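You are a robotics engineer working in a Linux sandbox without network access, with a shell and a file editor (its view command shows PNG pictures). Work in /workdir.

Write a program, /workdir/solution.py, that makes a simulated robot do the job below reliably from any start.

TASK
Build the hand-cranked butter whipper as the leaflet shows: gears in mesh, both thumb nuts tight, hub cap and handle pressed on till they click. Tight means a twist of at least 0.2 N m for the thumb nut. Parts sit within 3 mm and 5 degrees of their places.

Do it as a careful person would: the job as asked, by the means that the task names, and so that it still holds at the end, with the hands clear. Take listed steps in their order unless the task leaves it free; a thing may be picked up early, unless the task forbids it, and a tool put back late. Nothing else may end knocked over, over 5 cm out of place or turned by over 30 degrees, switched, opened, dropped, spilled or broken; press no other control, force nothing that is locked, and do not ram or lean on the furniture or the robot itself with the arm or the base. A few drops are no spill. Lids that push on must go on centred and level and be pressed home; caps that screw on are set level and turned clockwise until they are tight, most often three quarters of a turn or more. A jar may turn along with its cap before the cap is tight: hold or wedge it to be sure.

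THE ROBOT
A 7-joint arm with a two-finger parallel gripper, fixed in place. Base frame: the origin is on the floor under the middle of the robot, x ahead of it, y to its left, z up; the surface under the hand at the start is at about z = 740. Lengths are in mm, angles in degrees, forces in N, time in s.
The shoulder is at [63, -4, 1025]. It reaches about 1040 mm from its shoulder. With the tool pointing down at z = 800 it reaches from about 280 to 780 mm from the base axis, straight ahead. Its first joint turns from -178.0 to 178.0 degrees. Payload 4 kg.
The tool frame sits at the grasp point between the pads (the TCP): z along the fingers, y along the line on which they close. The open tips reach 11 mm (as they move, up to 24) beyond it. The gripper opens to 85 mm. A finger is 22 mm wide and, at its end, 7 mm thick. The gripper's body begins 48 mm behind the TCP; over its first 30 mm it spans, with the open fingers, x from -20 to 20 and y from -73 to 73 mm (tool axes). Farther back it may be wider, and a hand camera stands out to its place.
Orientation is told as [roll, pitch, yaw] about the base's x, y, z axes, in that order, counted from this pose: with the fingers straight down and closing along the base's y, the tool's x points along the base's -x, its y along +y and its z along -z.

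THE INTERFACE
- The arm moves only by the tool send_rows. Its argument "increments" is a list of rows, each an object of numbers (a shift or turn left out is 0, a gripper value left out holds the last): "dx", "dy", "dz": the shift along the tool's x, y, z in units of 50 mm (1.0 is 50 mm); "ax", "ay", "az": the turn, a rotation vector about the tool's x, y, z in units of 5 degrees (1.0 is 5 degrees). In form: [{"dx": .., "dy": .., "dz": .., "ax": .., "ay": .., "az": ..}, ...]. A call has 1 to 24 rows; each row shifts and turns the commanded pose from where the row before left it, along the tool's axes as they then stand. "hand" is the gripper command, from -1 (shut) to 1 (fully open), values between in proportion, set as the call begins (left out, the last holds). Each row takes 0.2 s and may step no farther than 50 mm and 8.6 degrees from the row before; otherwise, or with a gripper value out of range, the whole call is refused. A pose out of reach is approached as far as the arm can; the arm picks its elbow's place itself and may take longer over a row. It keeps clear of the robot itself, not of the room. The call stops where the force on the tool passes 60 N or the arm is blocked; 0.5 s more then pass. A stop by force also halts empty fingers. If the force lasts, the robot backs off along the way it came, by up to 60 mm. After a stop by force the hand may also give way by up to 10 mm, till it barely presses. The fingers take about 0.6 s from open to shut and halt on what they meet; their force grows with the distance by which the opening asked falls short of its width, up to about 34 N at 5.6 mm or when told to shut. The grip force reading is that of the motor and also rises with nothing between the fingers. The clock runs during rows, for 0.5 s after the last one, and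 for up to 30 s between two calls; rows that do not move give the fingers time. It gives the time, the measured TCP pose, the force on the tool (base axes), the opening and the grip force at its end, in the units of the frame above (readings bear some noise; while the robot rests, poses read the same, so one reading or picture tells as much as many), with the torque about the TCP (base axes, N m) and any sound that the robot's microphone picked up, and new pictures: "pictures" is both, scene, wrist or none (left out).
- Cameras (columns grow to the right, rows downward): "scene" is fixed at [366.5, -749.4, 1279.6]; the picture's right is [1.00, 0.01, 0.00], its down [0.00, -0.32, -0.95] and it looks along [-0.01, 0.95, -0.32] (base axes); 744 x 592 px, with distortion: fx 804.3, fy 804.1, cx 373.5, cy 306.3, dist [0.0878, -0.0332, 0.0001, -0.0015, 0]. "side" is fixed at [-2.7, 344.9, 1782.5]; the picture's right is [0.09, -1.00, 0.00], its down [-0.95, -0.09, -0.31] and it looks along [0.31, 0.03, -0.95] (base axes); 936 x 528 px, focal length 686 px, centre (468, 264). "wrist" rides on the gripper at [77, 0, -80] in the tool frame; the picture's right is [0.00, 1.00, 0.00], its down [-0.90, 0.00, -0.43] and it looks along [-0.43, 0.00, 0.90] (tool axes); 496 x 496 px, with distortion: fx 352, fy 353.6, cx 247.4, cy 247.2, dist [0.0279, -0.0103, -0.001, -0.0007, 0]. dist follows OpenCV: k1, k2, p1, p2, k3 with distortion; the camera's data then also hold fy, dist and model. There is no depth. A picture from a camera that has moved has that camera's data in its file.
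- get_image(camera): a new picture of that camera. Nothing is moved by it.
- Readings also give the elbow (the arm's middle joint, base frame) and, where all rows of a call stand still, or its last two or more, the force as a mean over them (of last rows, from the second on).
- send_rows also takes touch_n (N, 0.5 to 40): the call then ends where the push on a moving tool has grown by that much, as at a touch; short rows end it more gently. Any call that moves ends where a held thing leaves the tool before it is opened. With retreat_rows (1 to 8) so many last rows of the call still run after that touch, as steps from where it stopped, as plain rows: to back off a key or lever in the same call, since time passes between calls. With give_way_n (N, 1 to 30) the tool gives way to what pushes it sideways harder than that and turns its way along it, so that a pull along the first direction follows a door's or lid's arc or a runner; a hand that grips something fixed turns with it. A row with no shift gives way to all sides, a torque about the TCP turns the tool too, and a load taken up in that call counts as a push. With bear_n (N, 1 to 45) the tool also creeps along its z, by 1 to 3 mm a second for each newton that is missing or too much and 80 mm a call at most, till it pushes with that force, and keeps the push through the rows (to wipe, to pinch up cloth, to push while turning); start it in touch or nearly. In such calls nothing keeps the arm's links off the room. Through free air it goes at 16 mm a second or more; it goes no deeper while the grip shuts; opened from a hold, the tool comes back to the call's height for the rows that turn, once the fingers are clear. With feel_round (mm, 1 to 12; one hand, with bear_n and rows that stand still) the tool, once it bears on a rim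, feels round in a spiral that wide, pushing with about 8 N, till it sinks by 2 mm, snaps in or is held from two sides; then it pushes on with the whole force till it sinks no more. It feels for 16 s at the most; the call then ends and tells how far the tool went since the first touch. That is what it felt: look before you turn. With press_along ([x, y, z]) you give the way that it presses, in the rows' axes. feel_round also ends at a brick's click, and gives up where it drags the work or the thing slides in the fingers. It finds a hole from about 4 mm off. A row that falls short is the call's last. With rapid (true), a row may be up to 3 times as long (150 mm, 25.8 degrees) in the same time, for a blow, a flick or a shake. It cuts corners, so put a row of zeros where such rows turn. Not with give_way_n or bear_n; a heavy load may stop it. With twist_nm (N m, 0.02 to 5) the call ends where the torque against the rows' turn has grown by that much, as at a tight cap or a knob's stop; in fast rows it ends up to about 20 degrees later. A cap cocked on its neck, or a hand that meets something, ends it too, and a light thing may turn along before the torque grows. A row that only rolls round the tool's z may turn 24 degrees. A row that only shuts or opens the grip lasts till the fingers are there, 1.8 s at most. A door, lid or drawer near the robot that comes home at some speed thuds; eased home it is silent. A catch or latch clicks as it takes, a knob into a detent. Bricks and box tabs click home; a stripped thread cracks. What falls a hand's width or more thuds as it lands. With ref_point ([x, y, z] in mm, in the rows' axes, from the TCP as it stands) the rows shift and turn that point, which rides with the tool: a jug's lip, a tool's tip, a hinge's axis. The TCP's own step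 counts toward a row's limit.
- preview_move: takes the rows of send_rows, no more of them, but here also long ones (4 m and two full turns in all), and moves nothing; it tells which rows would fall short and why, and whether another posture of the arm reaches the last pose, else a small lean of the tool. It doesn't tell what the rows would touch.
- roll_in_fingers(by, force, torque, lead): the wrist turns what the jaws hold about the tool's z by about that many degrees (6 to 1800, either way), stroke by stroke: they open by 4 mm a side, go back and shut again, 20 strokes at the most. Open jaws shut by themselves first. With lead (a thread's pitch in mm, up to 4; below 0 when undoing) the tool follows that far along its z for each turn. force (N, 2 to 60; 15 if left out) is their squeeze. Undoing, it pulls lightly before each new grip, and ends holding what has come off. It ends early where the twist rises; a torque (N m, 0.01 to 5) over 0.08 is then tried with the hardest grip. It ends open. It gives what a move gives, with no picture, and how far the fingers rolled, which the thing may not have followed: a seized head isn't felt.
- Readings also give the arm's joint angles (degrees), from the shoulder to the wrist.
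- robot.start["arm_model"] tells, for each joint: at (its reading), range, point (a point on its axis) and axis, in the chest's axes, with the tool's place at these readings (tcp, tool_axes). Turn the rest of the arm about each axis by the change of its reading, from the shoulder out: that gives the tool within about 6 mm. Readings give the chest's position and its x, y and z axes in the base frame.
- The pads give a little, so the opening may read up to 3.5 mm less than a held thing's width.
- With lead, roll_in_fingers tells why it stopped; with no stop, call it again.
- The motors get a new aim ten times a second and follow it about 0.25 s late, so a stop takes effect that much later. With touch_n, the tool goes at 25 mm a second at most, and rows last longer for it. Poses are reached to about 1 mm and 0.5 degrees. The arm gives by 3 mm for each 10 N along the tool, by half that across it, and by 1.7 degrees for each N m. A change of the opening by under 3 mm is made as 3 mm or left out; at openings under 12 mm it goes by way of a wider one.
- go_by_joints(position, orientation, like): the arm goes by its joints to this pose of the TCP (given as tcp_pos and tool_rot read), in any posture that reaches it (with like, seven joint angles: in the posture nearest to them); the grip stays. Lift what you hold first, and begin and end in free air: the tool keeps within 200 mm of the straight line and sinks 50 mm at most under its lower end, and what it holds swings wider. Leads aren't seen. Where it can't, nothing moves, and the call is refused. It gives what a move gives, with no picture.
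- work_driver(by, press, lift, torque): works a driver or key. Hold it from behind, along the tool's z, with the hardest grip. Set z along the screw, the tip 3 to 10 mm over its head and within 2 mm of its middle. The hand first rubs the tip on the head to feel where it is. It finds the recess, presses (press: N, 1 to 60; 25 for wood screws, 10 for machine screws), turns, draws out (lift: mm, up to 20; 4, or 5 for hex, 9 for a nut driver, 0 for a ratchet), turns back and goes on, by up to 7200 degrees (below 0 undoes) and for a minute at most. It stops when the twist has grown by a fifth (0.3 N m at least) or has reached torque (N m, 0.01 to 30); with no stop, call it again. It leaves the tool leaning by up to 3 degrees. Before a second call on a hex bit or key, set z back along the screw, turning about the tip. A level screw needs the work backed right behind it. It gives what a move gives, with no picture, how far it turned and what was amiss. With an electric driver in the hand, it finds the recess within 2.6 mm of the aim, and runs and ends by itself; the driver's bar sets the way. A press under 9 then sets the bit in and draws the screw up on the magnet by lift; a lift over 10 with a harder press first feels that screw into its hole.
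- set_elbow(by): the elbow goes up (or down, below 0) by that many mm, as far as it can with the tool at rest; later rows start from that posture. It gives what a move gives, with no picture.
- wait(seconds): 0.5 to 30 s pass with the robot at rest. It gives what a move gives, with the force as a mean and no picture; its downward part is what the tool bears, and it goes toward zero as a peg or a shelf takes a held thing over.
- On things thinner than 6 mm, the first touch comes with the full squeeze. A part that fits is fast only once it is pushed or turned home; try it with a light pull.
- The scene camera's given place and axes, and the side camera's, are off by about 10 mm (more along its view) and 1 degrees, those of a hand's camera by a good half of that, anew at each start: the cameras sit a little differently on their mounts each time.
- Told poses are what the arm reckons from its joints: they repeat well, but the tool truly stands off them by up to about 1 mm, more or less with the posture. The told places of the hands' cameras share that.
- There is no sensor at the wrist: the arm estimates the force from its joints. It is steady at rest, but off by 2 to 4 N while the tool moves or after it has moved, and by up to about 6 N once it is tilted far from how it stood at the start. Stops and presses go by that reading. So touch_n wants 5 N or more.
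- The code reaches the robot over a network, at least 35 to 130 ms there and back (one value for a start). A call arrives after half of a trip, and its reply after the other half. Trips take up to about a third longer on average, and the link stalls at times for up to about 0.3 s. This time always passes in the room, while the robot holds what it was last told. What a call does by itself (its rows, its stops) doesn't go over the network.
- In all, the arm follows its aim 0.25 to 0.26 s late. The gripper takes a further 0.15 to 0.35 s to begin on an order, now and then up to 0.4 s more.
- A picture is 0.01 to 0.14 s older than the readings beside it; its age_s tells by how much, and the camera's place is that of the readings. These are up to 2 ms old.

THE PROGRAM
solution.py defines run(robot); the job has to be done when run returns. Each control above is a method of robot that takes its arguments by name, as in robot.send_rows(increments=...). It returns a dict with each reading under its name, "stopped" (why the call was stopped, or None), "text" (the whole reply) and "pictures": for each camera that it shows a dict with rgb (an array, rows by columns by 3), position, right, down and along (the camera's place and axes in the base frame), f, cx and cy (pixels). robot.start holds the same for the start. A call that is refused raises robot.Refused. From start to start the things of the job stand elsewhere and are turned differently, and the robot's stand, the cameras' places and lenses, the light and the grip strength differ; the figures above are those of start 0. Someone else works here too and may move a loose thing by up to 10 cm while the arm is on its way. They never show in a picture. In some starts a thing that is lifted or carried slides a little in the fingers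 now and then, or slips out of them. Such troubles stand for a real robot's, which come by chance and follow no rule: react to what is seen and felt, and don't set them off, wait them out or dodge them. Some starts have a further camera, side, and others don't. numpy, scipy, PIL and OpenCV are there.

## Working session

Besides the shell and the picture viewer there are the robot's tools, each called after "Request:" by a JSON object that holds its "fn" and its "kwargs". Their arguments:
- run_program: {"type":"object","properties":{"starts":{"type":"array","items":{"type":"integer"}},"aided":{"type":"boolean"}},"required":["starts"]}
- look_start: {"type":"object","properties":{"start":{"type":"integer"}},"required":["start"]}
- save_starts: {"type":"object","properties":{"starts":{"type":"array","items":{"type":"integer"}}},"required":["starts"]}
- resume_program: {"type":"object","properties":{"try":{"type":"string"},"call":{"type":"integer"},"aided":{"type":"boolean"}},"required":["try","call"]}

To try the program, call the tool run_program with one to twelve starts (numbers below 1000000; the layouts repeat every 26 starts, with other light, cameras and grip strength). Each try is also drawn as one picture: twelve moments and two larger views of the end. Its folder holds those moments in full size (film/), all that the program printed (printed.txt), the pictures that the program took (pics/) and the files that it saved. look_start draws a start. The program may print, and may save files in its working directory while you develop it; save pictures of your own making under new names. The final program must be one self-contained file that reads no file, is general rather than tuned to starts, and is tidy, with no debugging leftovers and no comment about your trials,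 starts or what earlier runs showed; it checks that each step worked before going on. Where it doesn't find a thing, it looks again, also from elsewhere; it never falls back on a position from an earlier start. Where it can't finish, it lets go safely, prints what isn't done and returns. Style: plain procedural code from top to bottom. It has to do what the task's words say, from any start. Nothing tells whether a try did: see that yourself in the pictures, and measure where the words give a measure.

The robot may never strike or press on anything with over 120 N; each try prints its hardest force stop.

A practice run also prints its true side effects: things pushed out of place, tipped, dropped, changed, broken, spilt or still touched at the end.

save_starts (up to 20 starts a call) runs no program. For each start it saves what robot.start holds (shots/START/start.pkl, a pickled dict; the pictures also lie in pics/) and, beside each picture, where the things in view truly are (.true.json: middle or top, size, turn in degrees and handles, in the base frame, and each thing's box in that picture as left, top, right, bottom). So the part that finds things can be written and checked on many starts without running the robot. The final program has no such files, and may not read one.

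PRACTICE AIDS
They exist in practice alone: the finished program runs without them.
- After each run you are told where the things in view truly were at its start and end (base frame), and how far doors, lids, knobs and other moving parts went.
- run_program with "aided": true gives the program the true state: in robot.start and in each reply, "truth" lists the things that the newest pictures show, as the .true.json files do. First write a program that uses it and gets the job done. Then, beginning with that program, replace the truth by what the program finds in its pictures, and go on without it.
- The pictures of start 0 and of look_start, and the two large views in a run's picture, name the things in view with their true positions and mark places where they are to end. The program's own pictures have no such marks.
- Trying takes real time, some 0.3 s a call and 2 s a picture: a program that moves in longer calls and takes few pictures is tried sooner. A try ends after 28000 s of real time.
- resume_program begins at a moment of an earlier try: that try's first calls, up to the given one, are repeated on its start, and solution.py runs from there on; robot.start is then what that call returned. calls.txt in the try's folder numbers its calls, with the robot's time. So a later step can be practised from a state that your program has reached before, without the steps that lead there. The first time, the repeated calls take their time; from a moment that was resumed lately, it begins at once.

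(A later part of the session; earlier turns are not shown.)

```bash
cd /workdir && cp -r src tmp/src_045 && cat > tmp/drop_plans.json <<'E'
[{"parts": ["bowl"], "last": 2, "times": 2, "from": 0.1}, {"parts": ["bowl"], "last": 1, "times": 3, "from": 0.3}, {"parts": ["beater"], "last": 2, "times": 2, "from": 0.1}, {"parts": ["bowl", "beater"], "last": 2, "times": 1, "from": 0.5}, {"parts": ["bowl"], "last": 1, "times": 2, "from": 0.6}, {"parts": ["beater"], "last": 1, "times": 2, "from": 0.5}, {"parts": [], "last": 2, "times": 0}, {"parts": ["bowl"], "last": 1, "times": 3, "from": 0.0}]
E
rm -rf tmp/drop_lock/* && dev/build.sh dev/x_drop.py && cat src/10_geometry.py src/50_motion.py
```

```text
1939 solution.py
"""Builds the hand-cranked butter whipper in the order of its leaflet.

Poses are 4 x 4 matrices in mm and degrees. A part's frame lies in the middle of its underside, z up. Parts are found
by fitting the edges of their known shapes to the wrist camera's pictures, which is calibrated anew on every run.
"""
from contextlib import suppress
from itertools import islice
from types import SimpleNamespace

import cv2
import numpy as np
from numpy.linalg import inv, norm
from scipy.spatial import cKDTree
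from scipy.spatial.transform import Rotation

TABLE = 740.0
SHOULDER = np.array([60.0, 0.0, 1025.0])
UPPER_ARM, FOREARM, HAND_LENGTH = 420.8, 314.3, 310.0
DOWN = np.diag([-1.0, 1.0, -1.0, 1.0])  # the tool pointing down at yaw 0

S = SimpleNamespace()  # all that the program knows about the robot and the table


class Trouble(Exception):
    """A step did not go as planned."""


class Missing(Trouble):
    """A thing is nowhere to be seen, however long the robot looks."""


# ---------------------------------------------------------------- poses

def turn(x=0.0, y=0.0, z=0.0):
    pose = np.eye(4)
    pose[:3, :3] = cv2.Rodrigues(np.radians([x, y, z]))[0]
    return pose


def at(x=0.0, y=0.0, z=0.0, yaw=0.0):
    pose = turn(z=yaw)
    pose[:3, 3] = x, y, z
    return pose


def nudge(change):
    """The pose of three shifts and a rotation vector."""
    return at(*change[:3]) @ turn(*change[3:6])


def rotvec(pose):
    return Rotation.from_matrix(pose[:3, :3]).as_rotvec(degrees=True)


def apply(pose, points):
    return points @ pose[:3, :3].T + pose[:3, 3]


def unit(vectors):
    return vectors / np.maximum(norm(vectors, axis=-1, keepdims=True), 1e-9)


def wrap(angle, period=360.0):
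    return (angle + period / 2) % period - period / 2


def yaw_of(pose):
    return np.degrees(np.arctan2(pose[1, 0], pose[0, 0]))


def tilt_of(pose):
    return np.degrees(np.arccos(np.clip(pose[2, 2], -1, 1)))


def apart(a, b):
    return norm(a[:2, 3] - b[:2, 3])


def azimuth(pose):
    return np.degrees(np.arctan2(pose[1, 3] - SHOULDER[1], pose[0, 3] - SHOULDER[0]))


def radius(pose):
    return norm(pose[:2, 3] - SHOULDER[:2])


def polar(angle, distance, z):
    """The frame at that azimuth and distance from the shoulder, with its x pointing outwards."""
    return at(*SHOULDER[:2], z, angle) @ at(distance)


def raised(pose, height):
    return at(z=height) @ pose


def at_level(pose, other):
    """The pose, moved up or down to the other's height."""
    return raised(pose, other[2, 3] - pose[2, 3])


def spun(pose, angle, pivot):
    """The pose, turned about the vertical through the pivot's origin."""
    return at(*pivot[:3, 3], angle) @ at(*-pivot[:3, 3]) @ pose


# ---------------------------------------------------------------- moving the arm

LEAST_STRETCH, FULL_STRETCH = 275.0, 730.0  # from the shoulder to the wrist
TRAVEL_HEIGHT = TABLE + 200  # of the empty hand's lowest point
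TRAVEL_RADIUS = 590.0


def arm_for(tool):
    """The arm's stretch, and the wrist's twist, bend and roll for a tool pose, with the elbow up."""
    wrist = tool[:3, 3] - HAND_LENGTH * tool[:3, 2] - SHOULDER
    stretch, out = norm(wrist), unit(wrist)
    cos = np.clip((FOREARM ** 2 + stretch ** 2 - UPPER_ARM ** 2) / (2 * FOREARM * stretch), -1, 1)
    forearm = cos * out - np.sqrt(1 - cos ** 2) * unit([0, 0, 1] - out[2] * out)
    side = unit(np.array([-out[1], out[0], 0]))
    x, y, z = forearm @ tool[:3, :3]
    twist = np.degrees(np.arctan2(side @ tool[:3, 2], np.cross(side, forearm) @ tool[:3, 2]))
    roll = np.degrees(np.arctan2(y, x))
    if abs(twist) > 60:  # the wrist bends sideways or backwards, and its first and last joints share the roll
        roll = wrap(roll - twist)
    return SimpleNamespace(stretch=stretch, twist=twist, bend=np.degrees(np.arccos(min(z, 1))), roll=roll)


def within_reach(tool):
    """The pose, drawn in towards the robot or pushed out as far as the arm needs."""
    outwards = polar(azimuth(tool), 0, 0)[:3, 0]
    for _ in range(150):
        arm = arm_for(tool)
        if LEAST_STRETCH <= arm.stretch <= FULL_STRETCH and arm.bend < 113:
            break
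        tool = at(*outwards * (2 if arm.stretch < LEAST_STRETCH else -2)) @ tool
    return tool


def lean_and_yaw(tool):
    """Splits the tool's orientation into a lean (rotation vector) and a yaw that follows the wrist's roll."""
    axis = np.cross([0, 0, -1], tool[:3, 2])
    lean = unit(axis) * np.degrees(np.arctan2(norm(axis), -tool[2, 2]))
    about = azimuth(tool) + arm_for(tool).roll - 180
    return np.r_[lean, about + wrap(yaw_of(turn(*-lean) @ tool @ DOWN) - about)]


def line(start, end, step=45.0, angle=7.5):
    """Tool poses from start to end, at most step mm and angle degrees apart."""
    first, last, shift = lean_and_yaw(start), lean_and_yaw(end), end[:3, 3] - start[:3, 3]
    turning = norm(last[:3] - first[:3]) + abs(last[3] - first[3])
    count = int(np.ceil(max(norm(shift) / step, turning / angle, 1)))
    poses = []
    for share in np.arange(1, count + 1) / count:
        now = first + share * (last - first)
        poses.append(at(*start[:3, 3] + share * shift) @ turn(*now[:3]) @ turn(z=now[3]) @ DOWN)
    return poses


def straight_to(goal, step=45.0):
    return [within_reach(pose) for pose in line(S.aim, goal, step)]


def upwards(height):
    return straight_to(raised(S.aim, height), 15)


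def rows_for(poses):
    rows = []
    for start, end in zip([S.aim] + poses, poses):
        change = inv(start) @ end
        amounts = np.r_[change[:3, 3] / 50, rotvec(change) / 5].tolist()
        rows.append(dict(zip(('dx', 'dy', 'dz', 'ax', 'ay', 'az'), amounts)))
    return rows


def note(reply):
    S.reply, S.tool = reply, tool_of(reply)
    S.heard += str(reply.get('heard', ''))


def send(poses, gap=None, pictures='none', **guards):
    """Moves through the poses. Returns False where one of the guards stopped the move."""
    if gap is not None:
        guards['hand'] = float(np.clip(gap / 42.5 - 1, -1, 1))
    for first in range(0, len(poses), 24):
        batch = poses[first:first + 24]
        wanted = pictures if first + 24 >= len(poses) else 'none'
        note(S.robot.send_rows(increments=rows_for(batch), pictures=wanted, **guards))
        S.aim, stopped = batch[-1], S.reply['stopped']
        missed = norm((S.aim - S.tool)[:3, 3])
        if stopped and "row's line" in stopped:
            S.aim = at_level(S.aim, S.tool)
        elif stopped or 'out of reach' in S.reply['text']:
            S.aim = S.tool
        if S.held and gap is None and abs(S.reply['finger_gap'] - S.held.gap) > min(2.5, 0.7 * S.held.gap):
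            S.held.pose, S.held.lost, S.held = S.tool @ S.held.grip, True, None
            raise Trouble('it slipped out of the fingers')
        if stopped and ('touch_n' in guards or 'twist_nm' in guards):
            return False
        if stopped or 'out of reach' in S.reply['text'] and missed > 8:
            S.shunned.append(poses[-1])
            raise Trouble(stopped or 'a pose was out of reach')
    return True


def set_gap(gap):
    send([S.aim], gap)


def look(poses=(), gap=None):
    """Moves through the poses in free air and takes a picture."""
    poses = list(poses) or [S.aim]
    send(poses + poses[-1:], gap, 'wrist')
    view = view_of(S.reply)
    S.camera_places.append(inv(view.tool) @ view.told)
    place = np.mean(S.camera_places, axis=0)
    place[:3, :3] = Rotation.from_matrix(place[:3, :3]).as_matrix()
    S.tool = view.tool = view.told @ inv(place)  # the camera's pose is told more finely than the TCP's
    miss = inv(S.aim) @ S.tool
    S.aim = S.aim @ nudge(0.25 * np.r_[miss[:3, 3], rotvec(miss)])  # most of a miss is scatter, the rest is drift
    return view


def overhead(tool):
    """The pose above this one at which the hand clears all that stands on the table."""
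    return raised(tool, max(0.0, TRAVEL_HEIGHT - apply(tool, hand_points(40))[:, 2].min()))


def unbent(tool):
    """The pose, set upright if the wrist bends sideways or backwards, which it must undo before it swings round."""
    return at(*tool[:3, 3], lean_and_yaw(tool)[3]) @ DOWN if abs(arm_for(tool).twist) > 60 else tool


def route(goal):
    """Poses that lead up, round the robot and down to the goal."""
    ends = [overhead(unbent(S.aim)), overhead(unbent(goal))]
    if apart(*ends) > 150:
        ends[1:1] = [polar(azimuth(end), min(0, TRAVEL_RADIUS - radius(end)), 0) @ inv(polar(azimuth(end), 0, 0)) @ end
                     for end in ends]
    poses = [S.aim]
    for corner in [overhead(S.aim), *ends, overhead(goal), goal]:
        if not np.allclose(corner, poses[-1], atol=1e-3):
            poses += line(poses[-1], corner)
    return [within_reach(pose) for pose in poses[1:]]


def cells_of(points):
    columns, rows = np.clip(np.int32((points[:, :2] - MAP_CORNER) / CELL + 0.5), 0, np.array(MAP_SIZE) - 1).T
    return rows, columns


def skyline(margin):
    """A map of the heights at which the hand and its load pass safely over what stands within the margin."""
    foreign = S.foreign.data + np.outer(S.foreign.data[:, 2] >= TABLE + LEVELS[-1], [0, 0, 75]) + [0, 0, 10]
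    points = np.vstack([foreign] + [apply(t.pose, SHAPES[t.name].skin) for t in all_but(S.held)])
    tops = np.full(MAP_SIZE[::-1], TABLE + 15, np.float32)
    np.maximum.at(tops, cells_of(points), points[:, 2])
    return cv2.dilate(tops, cv2.getStructuringElement(cv2.MORPH_ELLIPSE, (1 + 2 * int(margin / CELL),) * 2)) + 12


def cleared(tool, points, tops):
    """The pose, raised until the points that ride with the tool are above the skyline."""
    for _ in range(50):
        tool = within_reach(tool)
        placed = apply(tool, points)
        if (placed[:, 2] >= tops[cells_of(placed)]).all():
            break
        tool = raised(tool, 5)
    return tool


def hugging(corners, points, tops):
    """Poses that pass the corners and end at the last, rising only where the points must clear the skyline."""
    poses = line(S.aim, cleared(S.aim, points, tops), 25)
    for corner in corners:
        for pose in line(poses[-1], at_level(corner, poses[-1]), 25, 7):
            pose = cleared(at_level(pose, poses[-1]), points, tops)
            if pose[2, 3] > poses[-1][2, 3] + 6:
                poses += line(poses[-1], at_level(poses[-1], pose), 25)
            poses += line(poses[-1], pose, 30)
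    return [within_reach(pose) for pose in poses + line(poses[-1], corners[-1], 25)]


def carrying(goal):
    """Poses that carry the held part low and gently to the goal, between the posts rather than over them."""
    points = np.vstack([hand_points(S.held.gap), apply(S.held.grip, SHAPES[S.held.name].skin[::20])])
    tops, gates = skyline(10 if S.held.name == 'bowl' else 20), [[]]
    if S.held.name in ('bowl', 'beater') and apart(goal @ S.held.grip, S.base.pose) < 5:
        gates += [[at(*S.base.pose[:3, 1] * y) @ goal] for y in (100, -100, 140, -140)]
    ways = [hugging([unbent(S.aim), *gate, unbent(goal), goal], points, tops) for gate in gates]
    return min(ways, key=lambda poses: max(pose[2, 3] for pose in poses) + 4 * len(poses))
```

Request:
{"fn": "run_program", "kwargs": {"starts": [328,329,330,331,332,333,334,335], "aided": true}}

```text
start 328: the program ran to its end; ended at 302 s after 93 calls; force stops 0; side effects: none; picture: runs/045_start328/film.png
truly, at the start (base frame, mm): whipper base middle [357.0, 526.0, 807.0], turned -43.0 degrees; whipper bowl middle [174.0, 469.0, 775.0], turned -70.0 degrees; geared lid middle [165.0, 782.0, 772.0], turned 70.0 degrees; bridge bar middle [543.0, 267.0, 755.0], turned 48.0 degrees; wire beater middle [299.0, 707.0, 780.0], turned 132.0 degrees; brass pinion middle [307.0, 423.0, 745.0], turned 25.0 degrees; blue double gear middle [544.0, 498.0, 751.0], turned 27.0 degrees; red crank gear middle [396.0, 640.0, 767.0], turned 38.0 degrees; crank arm middle [464.0, 355.0, 753.0], turned -90.0 degrees; black spacer sleeve middle [566.0, 416.0, 753.0], turned 121.0 degrees; black spacer sleeve middle [612.0, 384.0, 753.0], turned -59.0 degrees; thumb nut middle [414.0, 217.0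, 746.0], turned -50.0 degrees; thumb nut middle [484.0, 458.0, 746.0], turned 79.0 degrees; black hub cap middle [340.0, 321.0, 746.0], turned 55.0 degrees; wooden crank handle middle [667.0, 477.0, 753.0], turned 145.0 degrees; copper onion dome middle [576.0, 117.0, 780.0], turned -45.0 degrees
truly, at the end (base frame, mm): whipper base middle [357.0, 526.0, 807.0], turned -43.0 degrees; whipper bowl middle [357.0, 526.0, 789.0], turned -54.0 degrees; geared lid middle [358.0, 526.0, 844.0], turned 137.0 degrees; bridge bar middle [543.0, 267.0, 755.0], turned 48.0 degrees; wire beater middle [354.0, 522.0, 800.0], turned 59.0 degrees; brass pinion middle [307.0, 423.0, 745.0], turned 25.0 degrees; blue double gear middle [544.0, 498.0, 751.0], turned 27.0 degrees; red crank gear middle [396.0, 640.0, 767.0], turned 38.0 degrees; crank arm middle [464.0, 355.0, 753.0], turned -90.0 degrees; black spacer sleeve middle [566.0, 416.0, 753.0], turned 121.0 degrees; black spacer sleeve middle [612.0, 384.0, 753.0], turned -59.0 degrees; thumb nut middle [414.0, 217.0, 746.0], turned -50.0 degrees; thumb nut middle [484.0, 458.0, 746.0], turned 79.0 degrees; black hub cap middle [340.0, 321.0, 746.0], turned 55.0 degrees; wooden crank handle middle [667.0, 477.0, 753.0], turned 145.0 degrees; whipper leaflet middle [528.0, 726.0, 873.0], turned -44.0 degrees
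beater: it slipped out of the fingers
beater: it slipped out of the fingers
calls 91 pics 58 real 525 clock 302.5

start 329: the program ran to its end; ended at 272 s after 96 calls; force stops 0; side effects: none; picture: runs/045_start329/film.png
truly, at the start (base frame, mm): whipper base middle [289.0, 488.0, 807.0], turned -47.0 degrees; whipper bowl middle [21.0, 582.0, 775.0], turned -76.0 degrees; geared lid middle [97.0, 782.0, 772.0], turned 39.0 degrees; bridge bar middle [490.0, 297.0, 755.0], turned 40.0 degrees; wire beater middle [147.0, 641.0, 780.0], turned 123.0 degrees; brass pinion middle [282.0, 351.0, 745.0], turned 114.0 degrees; blue double gear middle [482.0, 421.0, 751.0], turned -7.0 degrees; red crank gear middle [331.0, 622.0, 767.0], turned 167.0 degrees; crank arm middle [132.0, 447.0, 753.0], turned -144.0 degrees; black spacer sleeve middle [385.0, 143.0, 753.0], turned -12.0 degrees; black spacer sleeve middle [435.0, 503.0, 753.0], turned -143.0 degrees; thumb nut middle [296.0, 263.0, 746.0], turned -13.0 degrees; thumb nut middle [174.0, 370.0, 746.0], turned 152.0 degrees; black hub cap middle [392.0, 296.0, 746.0], turned -8.0 degrees; wooden crank handle middle [439.0, 337.0, 753.0], turned -92.0 degrees
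truly, at the end (base frame, mm): whipper base middle [289.0, 488.0, 807.0], turned -47.0 degrees; whipper bowl middle [288.0, 488.0, 789.0], turned 12.0 degrees; geared lid middle [97.0, 782.0, 772.0], turned 39.0 degrees; bridge bar middle [490.0, 297.0, 755.0], turned 40.0 degrees; wire beater middle [289.0, 484.0, 800.0], turned 105.0 degrees; brass pinion middle [282.0, 351.0, 745.0], turned 114.0 degrees; blue double gear middle [482.0, 421.0, 751.0], turned -7.0 degrees; red crank gear middle [331.0, 622.0, 767.0], turned 167.0 degrees; crank arm middle [131.0, 447.0, 753.0], turned -144.0 degrees; black spacer sleeve middle [385.0, 143.0, 753.0], turned -12.0 degrees; black spacer sleeve middle [435.0, 503.0, 753.0], turned -143.0 degrees; thumb nut middle [296.0, 263.0, 746.0], turned -13.0 degrees; thumb nut middle [174.0, 370.0, 746.0], turned 152.0 degrees; black hub cap middle [392.0, 296.0, 746.0], turned -8.0 degrees; wooden crank handle middle [439.0, 337.0, 753.0], turned -92.0 degrees; bar rest middle [490.0, 297.0, 746.0], turned -50.0 degrees
bowl: it slipped out of the fingers
bowl: it slipped out of the fingers
bowl: it slipped out of the fingers
calls 93 pics 60 real 460 clock 272.4

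start 330: the program ran to its end; ended at 163 s after 53 calls; force stops 0; side effects: none; picture: runs/045_start330/film.png
truly, at the start (base frame, mm): whipper base middle [339.0, 589.0, 807.0], turned 26.0 degrees; whipper bowl middle [132.0, 624.0, 775.0], turned -45.0 degrees; geared lid middle [101.0, 821.0, 772.0], turned 11.0 degrees; bridge bar middle [566.0, 356.0, 755.0], turned 47.0 degrees; wire beater middle [259.0, 720.0, 780.0], turned 81.0 degrees; brass pinion middle [653.0, 331.0, 745.0], turned 162.0 degrees; blue double gear middle [372.0, 282.0, 751.0], turned 10.0 degrees; red crank gear middle [415.0, 413.0, 767.0], turned -48.0 degrees; crank arm middle [227.0, 435.0, 753.0], turned 23.0 degrees; black spacer sleeve middle [313.0, 420.0, 753.0], turned 1.0 degrees; black spacer sleeve middle [276.0, 318.0, 753.0], turned 179.0 degrees; thumb nut middle [309.0, 358.0, 746.0], turned -20.0 degrees; thumb nut middle [512.0, 545.0, 746.0], turned 47.0 degrees; black hub cap middle [450.0, 347.0, 746.0], turned 50.0 degrees; wooden crank handle middle [166.0, 492.0, 753.0], turned -63.0 degrees
truly, at the end (base frame, mm): whipper base middle [339.0, 589.0, 807.0], turned 26.0 degrees; whipper bowl middle [338.0, 589.0, 789.0], turned -60.0 degrees; geared lid middle [338.0, 590.0, 844.0], turned -154.0 degrees; bridge bar middle [566.0, 356.0, 755.0], turned 47.0 degrees; wire beater middle [336.0, 585.0, 800.0], turned 60.0 degrees; brass pinion middle [653.0, 331.0, 745.0], turned 162.0 degrees; blue double gear middle [372.0, 282.0, 751.0], turned 10.0 degrees; red crank gear middle [415.0, 413.0, 767.0], turned -48.0 degrees; crank arm middle [227.0, 435.0, 753.0], turned 23.0 degrees; black spacer sleeve middle [313.0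, 420.0, 753.0], turned 1.0 degrees; black spacer sleeve middle [276.0, 318.0, 753.0], turned 179.0 degrees; thumb nut middle [309.0, 358.0, 746.0], turned -20.0 degrees; thumb nut middle [512.0, 545.0, 746.0], turned 47.0 degrees; black hub cap middle [450.0, 347.0, 746.0], turned 50.0 degrees; wooden crank handle middle [166.0, 492.0, 753.0], turned -63.0 degrees; whipper leaflet middle [493.0, 756.0, 873.0], turned -45.0 degrees
calls 53 pics 34 real 307 clock 162.9

start 331: the program ran to its end; ended at 364 s after 130 calls; force stops 0; side effects: none; picture: runs/045_start331/film.png
truly, at the start (base frame, mm): whipper base middle [293.0, 472.0, 807.0], turned -48.0 degrees; whipper bowl middle [53.0, 511.0, 775.0], turned -131.0 degrees; geared lid middle [46.0, 690.0, 771.0], turned -132.0 degrees; bridge bar middle [538.0, 267.0, 755.0], turned 39.0 degrees; wire beater middle [161.0, 611.0, 780.0], turned 17.0 degrees; brass pinion middle [374.0, 172.0, 745.0], turned 32.0 degrees; blue double gear middle [424.0, 307.0, 751.0], turned -35.0 degrees; red crank gear middle [608.0, 226.0, 767.0], turned 41.0 degrees; crank arm middle [220.0, 335.0, 753.0], turned -77.0 degrees; black spacer sleeve middle [489.0, 355.0, 753.0], turned 40.0 degrees; black spacer sleeve middle [307.0, 335.0, 753.0], turned 48.0 degrees; thumb nut middle [381.0, 366.0, 746.0], turned 65.0 degrees; thumb nut middle [541.0, 373.0, 746.0], turned -155.0 degrees; black hub cap middle [480.0, 406.0, 746.0], turned 140.0 degrees; wooden crank handle middle [410.0, 535.0, 753.0], turned 24.0 degrees; bar rest middle [538.0, 267.0, 746.0], turned -51.0 degrees
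truly, at the end (base frame, mm): whipper base middle [293.0, 472.0, 807.0], turned -48.0 degrees; whipper bowl middle [293.0, 473.0, 789.0], turned -137.0 degrees; geared lid middle [46.0, 690.0, 771.0], turned -132.0 degrees; bridge bar middle [538.0, 267.0, 755.0], turned 39.0 degrees; wire beater middle [289.0, 477.0, 800.0], turned -45.0 degrees; brass pinion middle [374.0, 172.0, 745.0], turned 32.0 degrees; blue double gear middle [424.0, 307.0, 751.0], turned -35.0 degrees; red crank gear middle [608.0, 226.0, 767.0], turned 41.0 degrees; crank arm middle [220.0, 335.0, 753.0], turned -77.0 degrees; black spacer sleeve middle [489.0, 355.0, 753.0], turned 40.0 degrees; black spacer sleeve middle [307.0, 335.0, 753.0], turned 48.0 degrees; thumb nut middle [381.0, 366.0, 746.0], turned 65.0 degrees; thumb nut middle [541.0, 373.0, 746.0], turned -155.0 degrees; black hub cap middle [480.0, 406.0, 746.0], turned 140.0 degrees; wooden crank handle middle [410.0, 535.0, 753.0], turned 24.0 degrees; whipper leaflet middle [431.0, 716.0, 873.0], turned -43.0 degrees
bowl: it slipped out of the fingers
bowl: it slipped out of the fingers
beater: it slipped out of the fingers
calls 128 pics 96 real 592 clock 363.7

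start 332: the program ran to its end; ended at 408 s after 122 calls; force stops 0; side effects: none; picture: runs/045_start332/film.png
truly, at the start (base frame, mm): whipper base middle [388.0, 520.0, 807.0], turned -43.0 degrees; whipper bowl middle [169.0, 606.0, 775.0], turned 71.0 degrees; geared lid middle [235.0, 830.0, 767.0], turned -98.0 degrees; bridge bar middle [683.0, 323.0, 755.0], turned 33.0 degrees; wire beater middle [384.0, 701.0, 780.0], turned 78.0 degrees; brass pinion middle [594.0, 179.0, 745.0], turned -54.0 degrees; blue double gear middle [514.0, 343.0, 751.0], turned -36.0 degrees; red crank gear middle [554.0, 457.0, 767.0], turned -47.0 degrees; crank arm middle [273.0, 454.0, 753.0], turned 2.0 degrees; black spacer sleeve middle [354.0, 412.0, 753.0], turned -81.0 degrees; black spacer sleeve middle [432.0, 264.0, 753.0], turned 26.0 degrees; thumb nut middle [478.0, 409.0, 746.0], turned 106.0 degrees; thumb nut middle [561.0, 218.0, 746.0], turned -169.0 degrees; black hub cap middle [628.0, 356.0, 746.0], turned -85.0 degrees; wooden crank handle middle [400.0, 303.0, 753.0], turned -64.0 degrees; copper onion dome middle [647.0, 117.0, 780.0], turned -45.0 degrees
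truly, at the end (base frame, mm): whipper base middle [388.0, 520.0, 807.0], turned -43.0 degrees; whipper bowl middle [388.0, 519.0, 789.0], turned 86.0 degrees; geared lid middle [235.0, 830.0, 767.0], turned -98.0 degrees; bridge bar middle [683.0, 323.0, 755.0], turned 33.0 degrees; wire beater middle [507.0, 620.0, 757.0], turned -121.0 degrees; brass pinion middle [594.0, 179.0, 745.0], turned -54.0 degrees; blue double gear middle [514.0, 343.0, 751.0], turned -36.0 degrees; red crank gear middle [554.0, 457.0, 767.0], turned -47.0 degrees; crank arm middle [273.0, 454.0, 753.0], turned 2.0 degrees; black spacer sleeve middle [354.0, 412.0, 753.0], turned -81.0 degrees; black spacer sleeve middle [432.0, 264.0, 753.0], turned 26.0 degrees; thumb nut middle [478.0, 409.0, 746.0], turned 106.0 degrees; thumb nut middle [561.0, 218.0, 746.0], turned -169.0 degrees; black hub cap middle [628.0, 356.0, 746.0], turned -85.0 degrees; wooden crank handle middle [400.0, 303.0, 753.0], turned -64.0 degrees; lid rest middle [197.0, 747.0, 746.0], turned -42.0 degrees
beater: it slipped out of the fingers
beater: the fingers did not get round it
beater: the fingers did not get round it
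Stopped (the beater is nowhere to be seen). Not done: beater, lid, pinion, blue gear, red gear, sleeve, sleeve, bar, nut, nut, crank, cap, handle
calls 121 pics 95 real 674 clock 407.7

start 333: the program ran to its end; ended at 331 s after 124 calls; force stops 0; side effects: none; picture: runs/045_start333/film.png
truly, at the start (base frame, mm): whipper base middle [600.0, 275.0, 807.0], turned -90.0 degrees; whipper bowl middle [469.0, 377.0, 775.0], turned -9.0 degrees; geared lid middle [563.0, 580.0, 772.0], turned -2.0 degrees; bridge bar middle [630.0, -39.0, 755.0], turned -11.0 degrees; wire beater middle [709.0, 409.0, 780.0], turned -180.0 degrees; brass pinion middle [615.0, 138.0, 745.0], turned 154.0 degrees; blue double gear middle [448.0, 156.0, 751.0], turned 70.0 degrees; red crank gear middle [718.0, 203.0, 767.0], turned 31.0 degrees; crank arm middle [495.0, 246.0, 753.0], turned -124.0 degrees; black spacer sleeve middle [741.0, 52.0, 753.0], turned 171.0 degrees; black spacer sleeve middle [607.0, 77.0, 753.0], turned -139.0 degrees; thumb nut middle [625.0, -136.0, 746.0], turned 114.0 degrees; thumb nut middle [509.0, -13.0, 746.0], turned 77.0 degrees; black hub cap middle [427.0, 275.0, 746.0], turned -46.0 degrees; wooden crank handle middle [641.0, 428.0, 753.0], turned -66.0 degrees
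truly, at the end (base frame, mm): whipper base middle [600.0, 275.0, 807.0], turned -90.0 degrees; whipper bowl middle [600.0, 275.0, 789.0], turned -11.0 degrees; geared lid middle [599.0, 276.0, 844.0], turned -90.0 degrees; bridge bar middle [630.0, -39.0, 755.0], turned -11.0 degrees; wire beater middle [604.0, 273.0, 800.0], turned 150.0 degrees; brass pinion middle [615.0, 138.0, 745.0], turned 154.0 degrees; blue double gear middle [448.0, 156.0, 751.0], turned 70.0 degrees; red crank gear middle [718.0, 203.0, 767.0], turned 31.0 degrees; crank arm middle [495.0, 246.0, 753.0], turned -124.0 degrees; black spacer sleeve middle [741.0, 52.0, 753.0], turned 171.0 degrees; black spacer sleeve middle [607.0, 77.0, 753.0], turned -139.0 degrees; thumb nut middle [625.0, -136.0, 746.0], turned 114.0 degrees; thumb nut middle [509.0, -13.0, 746.0], turned 77.0 degrees; black hub cap middle [427.0, 275.0, 746.0], turned -46.0 degrees; wooden crank handle middle [641.0, 428.0, 753.0], turned -66.0 degrees; whipper leaflet middle [877.0, 275.0, 873.0], turned -90.0 degrees
bowl: it slipped out of the fingers
bowl: it slipped out of the fingers
calls 122 pics 88 real 559 clock 331.1

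start 334: the program ran to its end; ended at 379 s after 148 calls; force stops 0; side effects: none; picture: runs/045_start334/film.png
truly, at the start (base frame, mm): whipper base middle [380.0, 609.0, 807.0], turned -133.0 degrees; whipper bowl middle [91.0, 632.0, 775.0], turned 40.0 degrees; geared lid middle [216.0, 745.0, 772.0], turned -131.0 degrees; bridge bar middle [731.0, 360.0, 755.0], turned 27.0 degrees; wire beater middle [183.0, 559.0, 780.0], turned 33.0 degrees; brass pinion middle [379.0, 405.0, 745.0], turned 172.0 degrees; blue double gear middle [332.0, 350.0, 751.0], turned -4.0 degrees; red crank gear middle [554.0, 431.0, 767.0], turned -123.0 degrees; crank arm middle [538.0, 253.0, 753.0], turned -53.0 degrees; black spacer sleeve middle [288.0, 427.0, 753.0], turned 25.0 degrees; black spacer sleeve middle [644.0, 288.0, 753.0], turned -57.0 degrees; thumb nut middle [416.0, 277.0, 746.0], turned 111.0 degrees; thumb nut middle [541.0, 138.0, 746.0], turned -70.0 degrees; black hub cap middle [330.0, 480.0, 746.0], turned -118.0 degrees; wooden crank handle middle [412.0, 474.0, 753.0], turned -133.0 degrees; copper onion dome middle [647.0, 117.0, 780.0], turned -45.0 degrees
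truly, at the end (base frame, mm): whipper base middle [380.0, 609.0, 807.0], turned -133.0 degrees; whipper bowl middle [380.0, 610.0, 789.0], turned 11.0 degrees; geared lid middle [216.0, 745.0, 772.0], turned -131.0 degrees; bridge bar middle [731.0, 360.0, 755.0], turned 27.0 degrees; wire beater middle [376.0, 608.0, 800.0], turned 15.0 degrees; brass pinion middle [379.0, 405.0, 745.0], turned 172.0 degrees; blue double gear middle [332.0, 350.0, 751.0], turned -4.0 degrees; red crank gear middle [554.0, 431.0, 767.0], turned -123.0 degrees; crank arm middle [538.0, 253.0, 753.0], turned -53.0 degrees; black spacer sleeve middle [288.0, 427.0, 753.0], turned 25.0 degrees; black spacer sleeve middle [644.0, 288.0, 753.0], turned -57.0 degrees; thumb nut middle [416.0, 277.0, 746.0], turned 111.0 degrees; thumb nut middle [541.0, 138.0, 746.0], turned -70.0 degrees; black hub cap middle [330.0, 480.0, 746.0], turned -118.0 degrees; wooden crank handle middle [412.0, 474.0, 753.0], turned -133.0 degrees; whipper leaflet middle [592.0, 707.0, 873.0], turned -41.0 degrees
bowl: it slipped out of the fingers
bowl: it slipped out of the fingers
bowl: it slipped out of the fingers
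calls 145 pics 110 real 625 clock 379.2

start 335: the program ran to its end; ended at 255 s after 87 calls; force stops 0; side effects: none; picture: runs/045_start335/film.png
truly, at the start (base frame, mm): whipper base middle [366.0, 459.0, 807.0], turned 38.0 degrees; whipper bowl middle [158.0, 495.0, 775.0], turned -54.0 degrees; geared lid middle [151.0, 688.0, 772.0], turned 55.0 degrees; bridge bar middle [690.0, 414.0, 755.0], turned 78.0 degrees; wire beater middle [315.0, 634.0, 780.0], turned -51.0 degrees; brass pinion middle [487.0, 175.0, 745.0], turned -117.0 degrees; blue double gear middle [230.0, 382.0, 751.0], turned -159.0 degrees; red crank gear middle [482.0, 350.0, 767.0], turned 3.0 degrees; crank arm middle [417.0, 298.0, 753.0], turned -28.0 degrees; black spacer sleeve middle [527.0, 116.0, 753.0], turned -32.0 degrees; black spacer sleeve middle [564.0, 145.0, 753.0], turned -71.0 degrees; thumb nut middle [713.0, 244.0, 746.0], turned -94.0 degrees; thumb nut middle [631.0, 209.0, 746.0], turned -53.0 degrees; black hub cap middle [576.0, 249.0, 746.0], turned 147.0 degrees; wooden crank handle middle [413.0, 597.0, 753.0], turned -103.0 degrees
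truly, at the end (base frame, mm): whipper base middle [366.0, 459.0, 807.0], turned 38.0 degrees; whipper bowl middle [366.0, 459.0, 789.0], turned -132.0 degrees; geared lid middle [366.0, 459.0, 844.0], turned 38.0 degrees; bridge bar middle [690.0, 414.0, 755.0], turned 78.0 degrees; wire beater middle [363.0, 463.0, 800.0], turned -60.0 degrees; brass pinion middle [487.0, 175.0, 745.0], turned -117.0 degrees; blue double gear middle [230.0, 382.0, 751.0], turned -159.0 degrees; red crank gear middle [482.0, 350.0, 767.0], turned 3.0 degrees; crank arm middle [417.0, 298.0, 753.0], turned -28.0 degrees; black spacer sleeve middle [527.0, 116.0, 753.0], turned -32.0 degrees; black spacer sleeve middle [564.0, 145.0, 753.0], turned -71.0 degrees; thumb nut middle [713.0, 244.0, 746.0], turned -94.0 degrees; thumb nut middle [631.0, 209.0, 746.0], turned -53.0 degrees; black hub cap middle [576.0, 249.0, 746.0], turned 147.0 degrees; wooden crank handle middle [413.0, 597.0, 753.0], turned -103.0 degrees; whipper leaflet middle [527.0, 686.0, 873.0], turned -45.0 degrees
bowl: it slipped out of the fingers
beater: it slipped out of the fingers
calls 85 pics 53 real 465 clock 254.5
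```

```bash
cd /workdir && cut -c1-220 runs/045_start332/log.txt | tail -70
```

```text
45    askew 0.07 0.13 [408.8 775.6 743.8] 19.01 735.6
45 found again beater [539.4 605.6 777.2] tilt 115.17 from [415.4 549.5 838.9]
45   free spot [168. 582.] 87.19
45   turn over beater 66.79 115.17 -> 10.95 leans 56.13 50.0
45 beater plan 66.79 [476.  618.5 817.2] lean 56.13 rolls -65.81 47.65
47   confirm beater 31 0.54 [ 0.8  0.2 -1.9] 0.8
50   around 32 left 39.31 0.56 [-0.5  0.2 -0.1] [-0.3  0.4 39.7]
50 TROUBLE beater the fingers did not get round it
54   whipper 33 0.63 [-0.6 -1.2  0. ] 1.02
57    askew 0.14 0.2 [637.  322.9 738.4] 16.79 731.92
57    askew 0.25 0.3 [498.7 620.4 740.4] 12.8 737.11
57    askew 0.16 0.17 [490.8 387.1 741.4] 9.56 738.35
62    perch 0 0.21 [-15.9 -49.3   5.8] 2.52 True
62    perch 0 0.22 [ 6.  43.9  4. ] 2.54 False
62    perch 0 0.2 [-25.9 -58.7   4.9] 3.56 True
62    perch 0 0.22 [88.  -3.  10.9] 3.57 True
62    perch 0 0.21 [ 89.3 -18.1   6.5] 3.82 True
62    perch 0 0.17 [  1.3 -51.2  81.9] 5.78 True
62    perch 0 0.2 [  0.4 -59.4   3.3] 2.81 True
62    perch 0 0.19 [-23.8  54.5   9. ] 5.44 True
62    perch 0 0.23 [ 2.4 44.1  1.8] 7.3 True
62    perch 0 0.26 [93.2  8.9 -3.2] 18.12 True
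62    perch 0 0.25 [-14.1 -51.6  -2.7] 9.15 True
62    perch 0 0.12 [ 42.  -18.6  54.5] 112.22 True
62    perch 0 0.1 [-4.5 -4.5 47.1] 110.13 True
62    perch 0 0.12 [ 30.7 -39.6  55.1] 113.59 True
62    perch 0 0.1 [ 11.2   0.3 123.3] 111.52 False
62    perch 0 0.1 [ 2.1  4.  53.9] 110.83 True
62    perch 0 0.1 [ 23.6 -23.8  46.4] 107.71 True
62    perch 0 0.12 [ 0.4  7.1 44.2] 110.34 True
62    perch 0 0.11 [ 2.4  6.1 53.8] 108.72 True
76    askew 0.16 0.17 [621.7 148.  739.6] 14.49 734.4
76    askew 0.27 0.29 [496.6 629.9 729.5] 15.58 725.6
76    askew 0.15 0.15 [632.3 331.7 736.6] 6.73 735.87
76 found again beater [539.4 605.7 776.9] tilt 114.62 from [540.2 605.9 775.2]
76   free spot [168. 582.] 86.79
76   turn over beater 59.54 114.62 -> 10.4 leans 56.15 50.0
76 beater plan 59.54 [475.8 618.6 817.6] lean 56.15 rolls -65.99 47.63
78   confirm beater 56 0.57 [ 0.8  0.4 -1.9] 0.69
81   around 57 left 31.13 0.55 [-0.2 -0.1  0.1] [ 0.4  1.4 32.1]
81 TROUBLE beater the fingers did not get round it
85   whipper 58 0.62 [0.7 0.1 0. ] -0.39
88    askew 0.15 0.2 [636.5 324.2 739.5] 16.4 733.21
88    askew 0.26 0.29 [499.4 619.2 742.6] 13.41 738.14
88    askew 0.12 0.13 [456.9 420.9 743.6] 15.31 738.74
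93    perch 0 0.21 [-15.8 -48.6   8.8] 2.75 True
93    perch 0 0.2 [ 6.8 47.   4.8] 0.35 True
93    perch 0 0.19 [-25.4 -58.8   7.1] 3.17 True
93    perch 0 0.22 [88.1 -2.7 11.7] 3.37 True
93    perch 0 0.2 [ -0.5 -58.4   4. ] 2.58 True
93    perch 0 0.17 [ -0.9 -50.8  80.8] 6.15 True
93    perch 0 0.15 [-80.3   4.3   6.5] 3.73 True
93    perch 0 0.19 [-25.2  55.1   9.6] 5.8 True
93    perch 0 0.25 [92.7 10.3  2.9] 18.92 True
93    perch 0 0.24 [-15.  -50.8  -1.7] 9.09 True
93    perch 0 0.23 [ -3.6 -57.6  -7.1] 12.01 True
93    perch 0 0.13 [ 43.3 -16.9  54.4] 111.11 True
93    perch 0 0.09 [-3.9 -4.1 48.4] 110.02 True
93    perch 0 0.12 [ 31.8 -39.1  55.9] 114.4 True
93    perch 0 0.16 [35.9 -7.  42.6] 110.12 False
93    perch 0 0.09 [ 3.6  4.8 53.2] 108.26 True
93    perch 0 0.11 [ 3.2  7.  54.1] 109.03 True
93    perch 0 0.12 [ 1.5  7.  44.5] 112.07 True
93    perch 0 0.1 [ 22.6 -22.6  46.8] 111.34 False
107    askew 0.26 0.29 [500.1 619.7 739.1] 11.45 735.87
107    askew 0.16 0.17 [622.6 148.  737.9] 15.2 732.51
107    askew 0.12 0.14 [423.  305.7 734. ] 18.54 726.31
121    askew 0.2 0.2 [210.8 761.3 739.5] 17.16 732.26
121    askew 0.18 0.18 [676.6  92.8 735.8] 4.97 735.19
121    askew 0.16 0.19 [353.8 485.6 736.1] 10.45 733.22
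```

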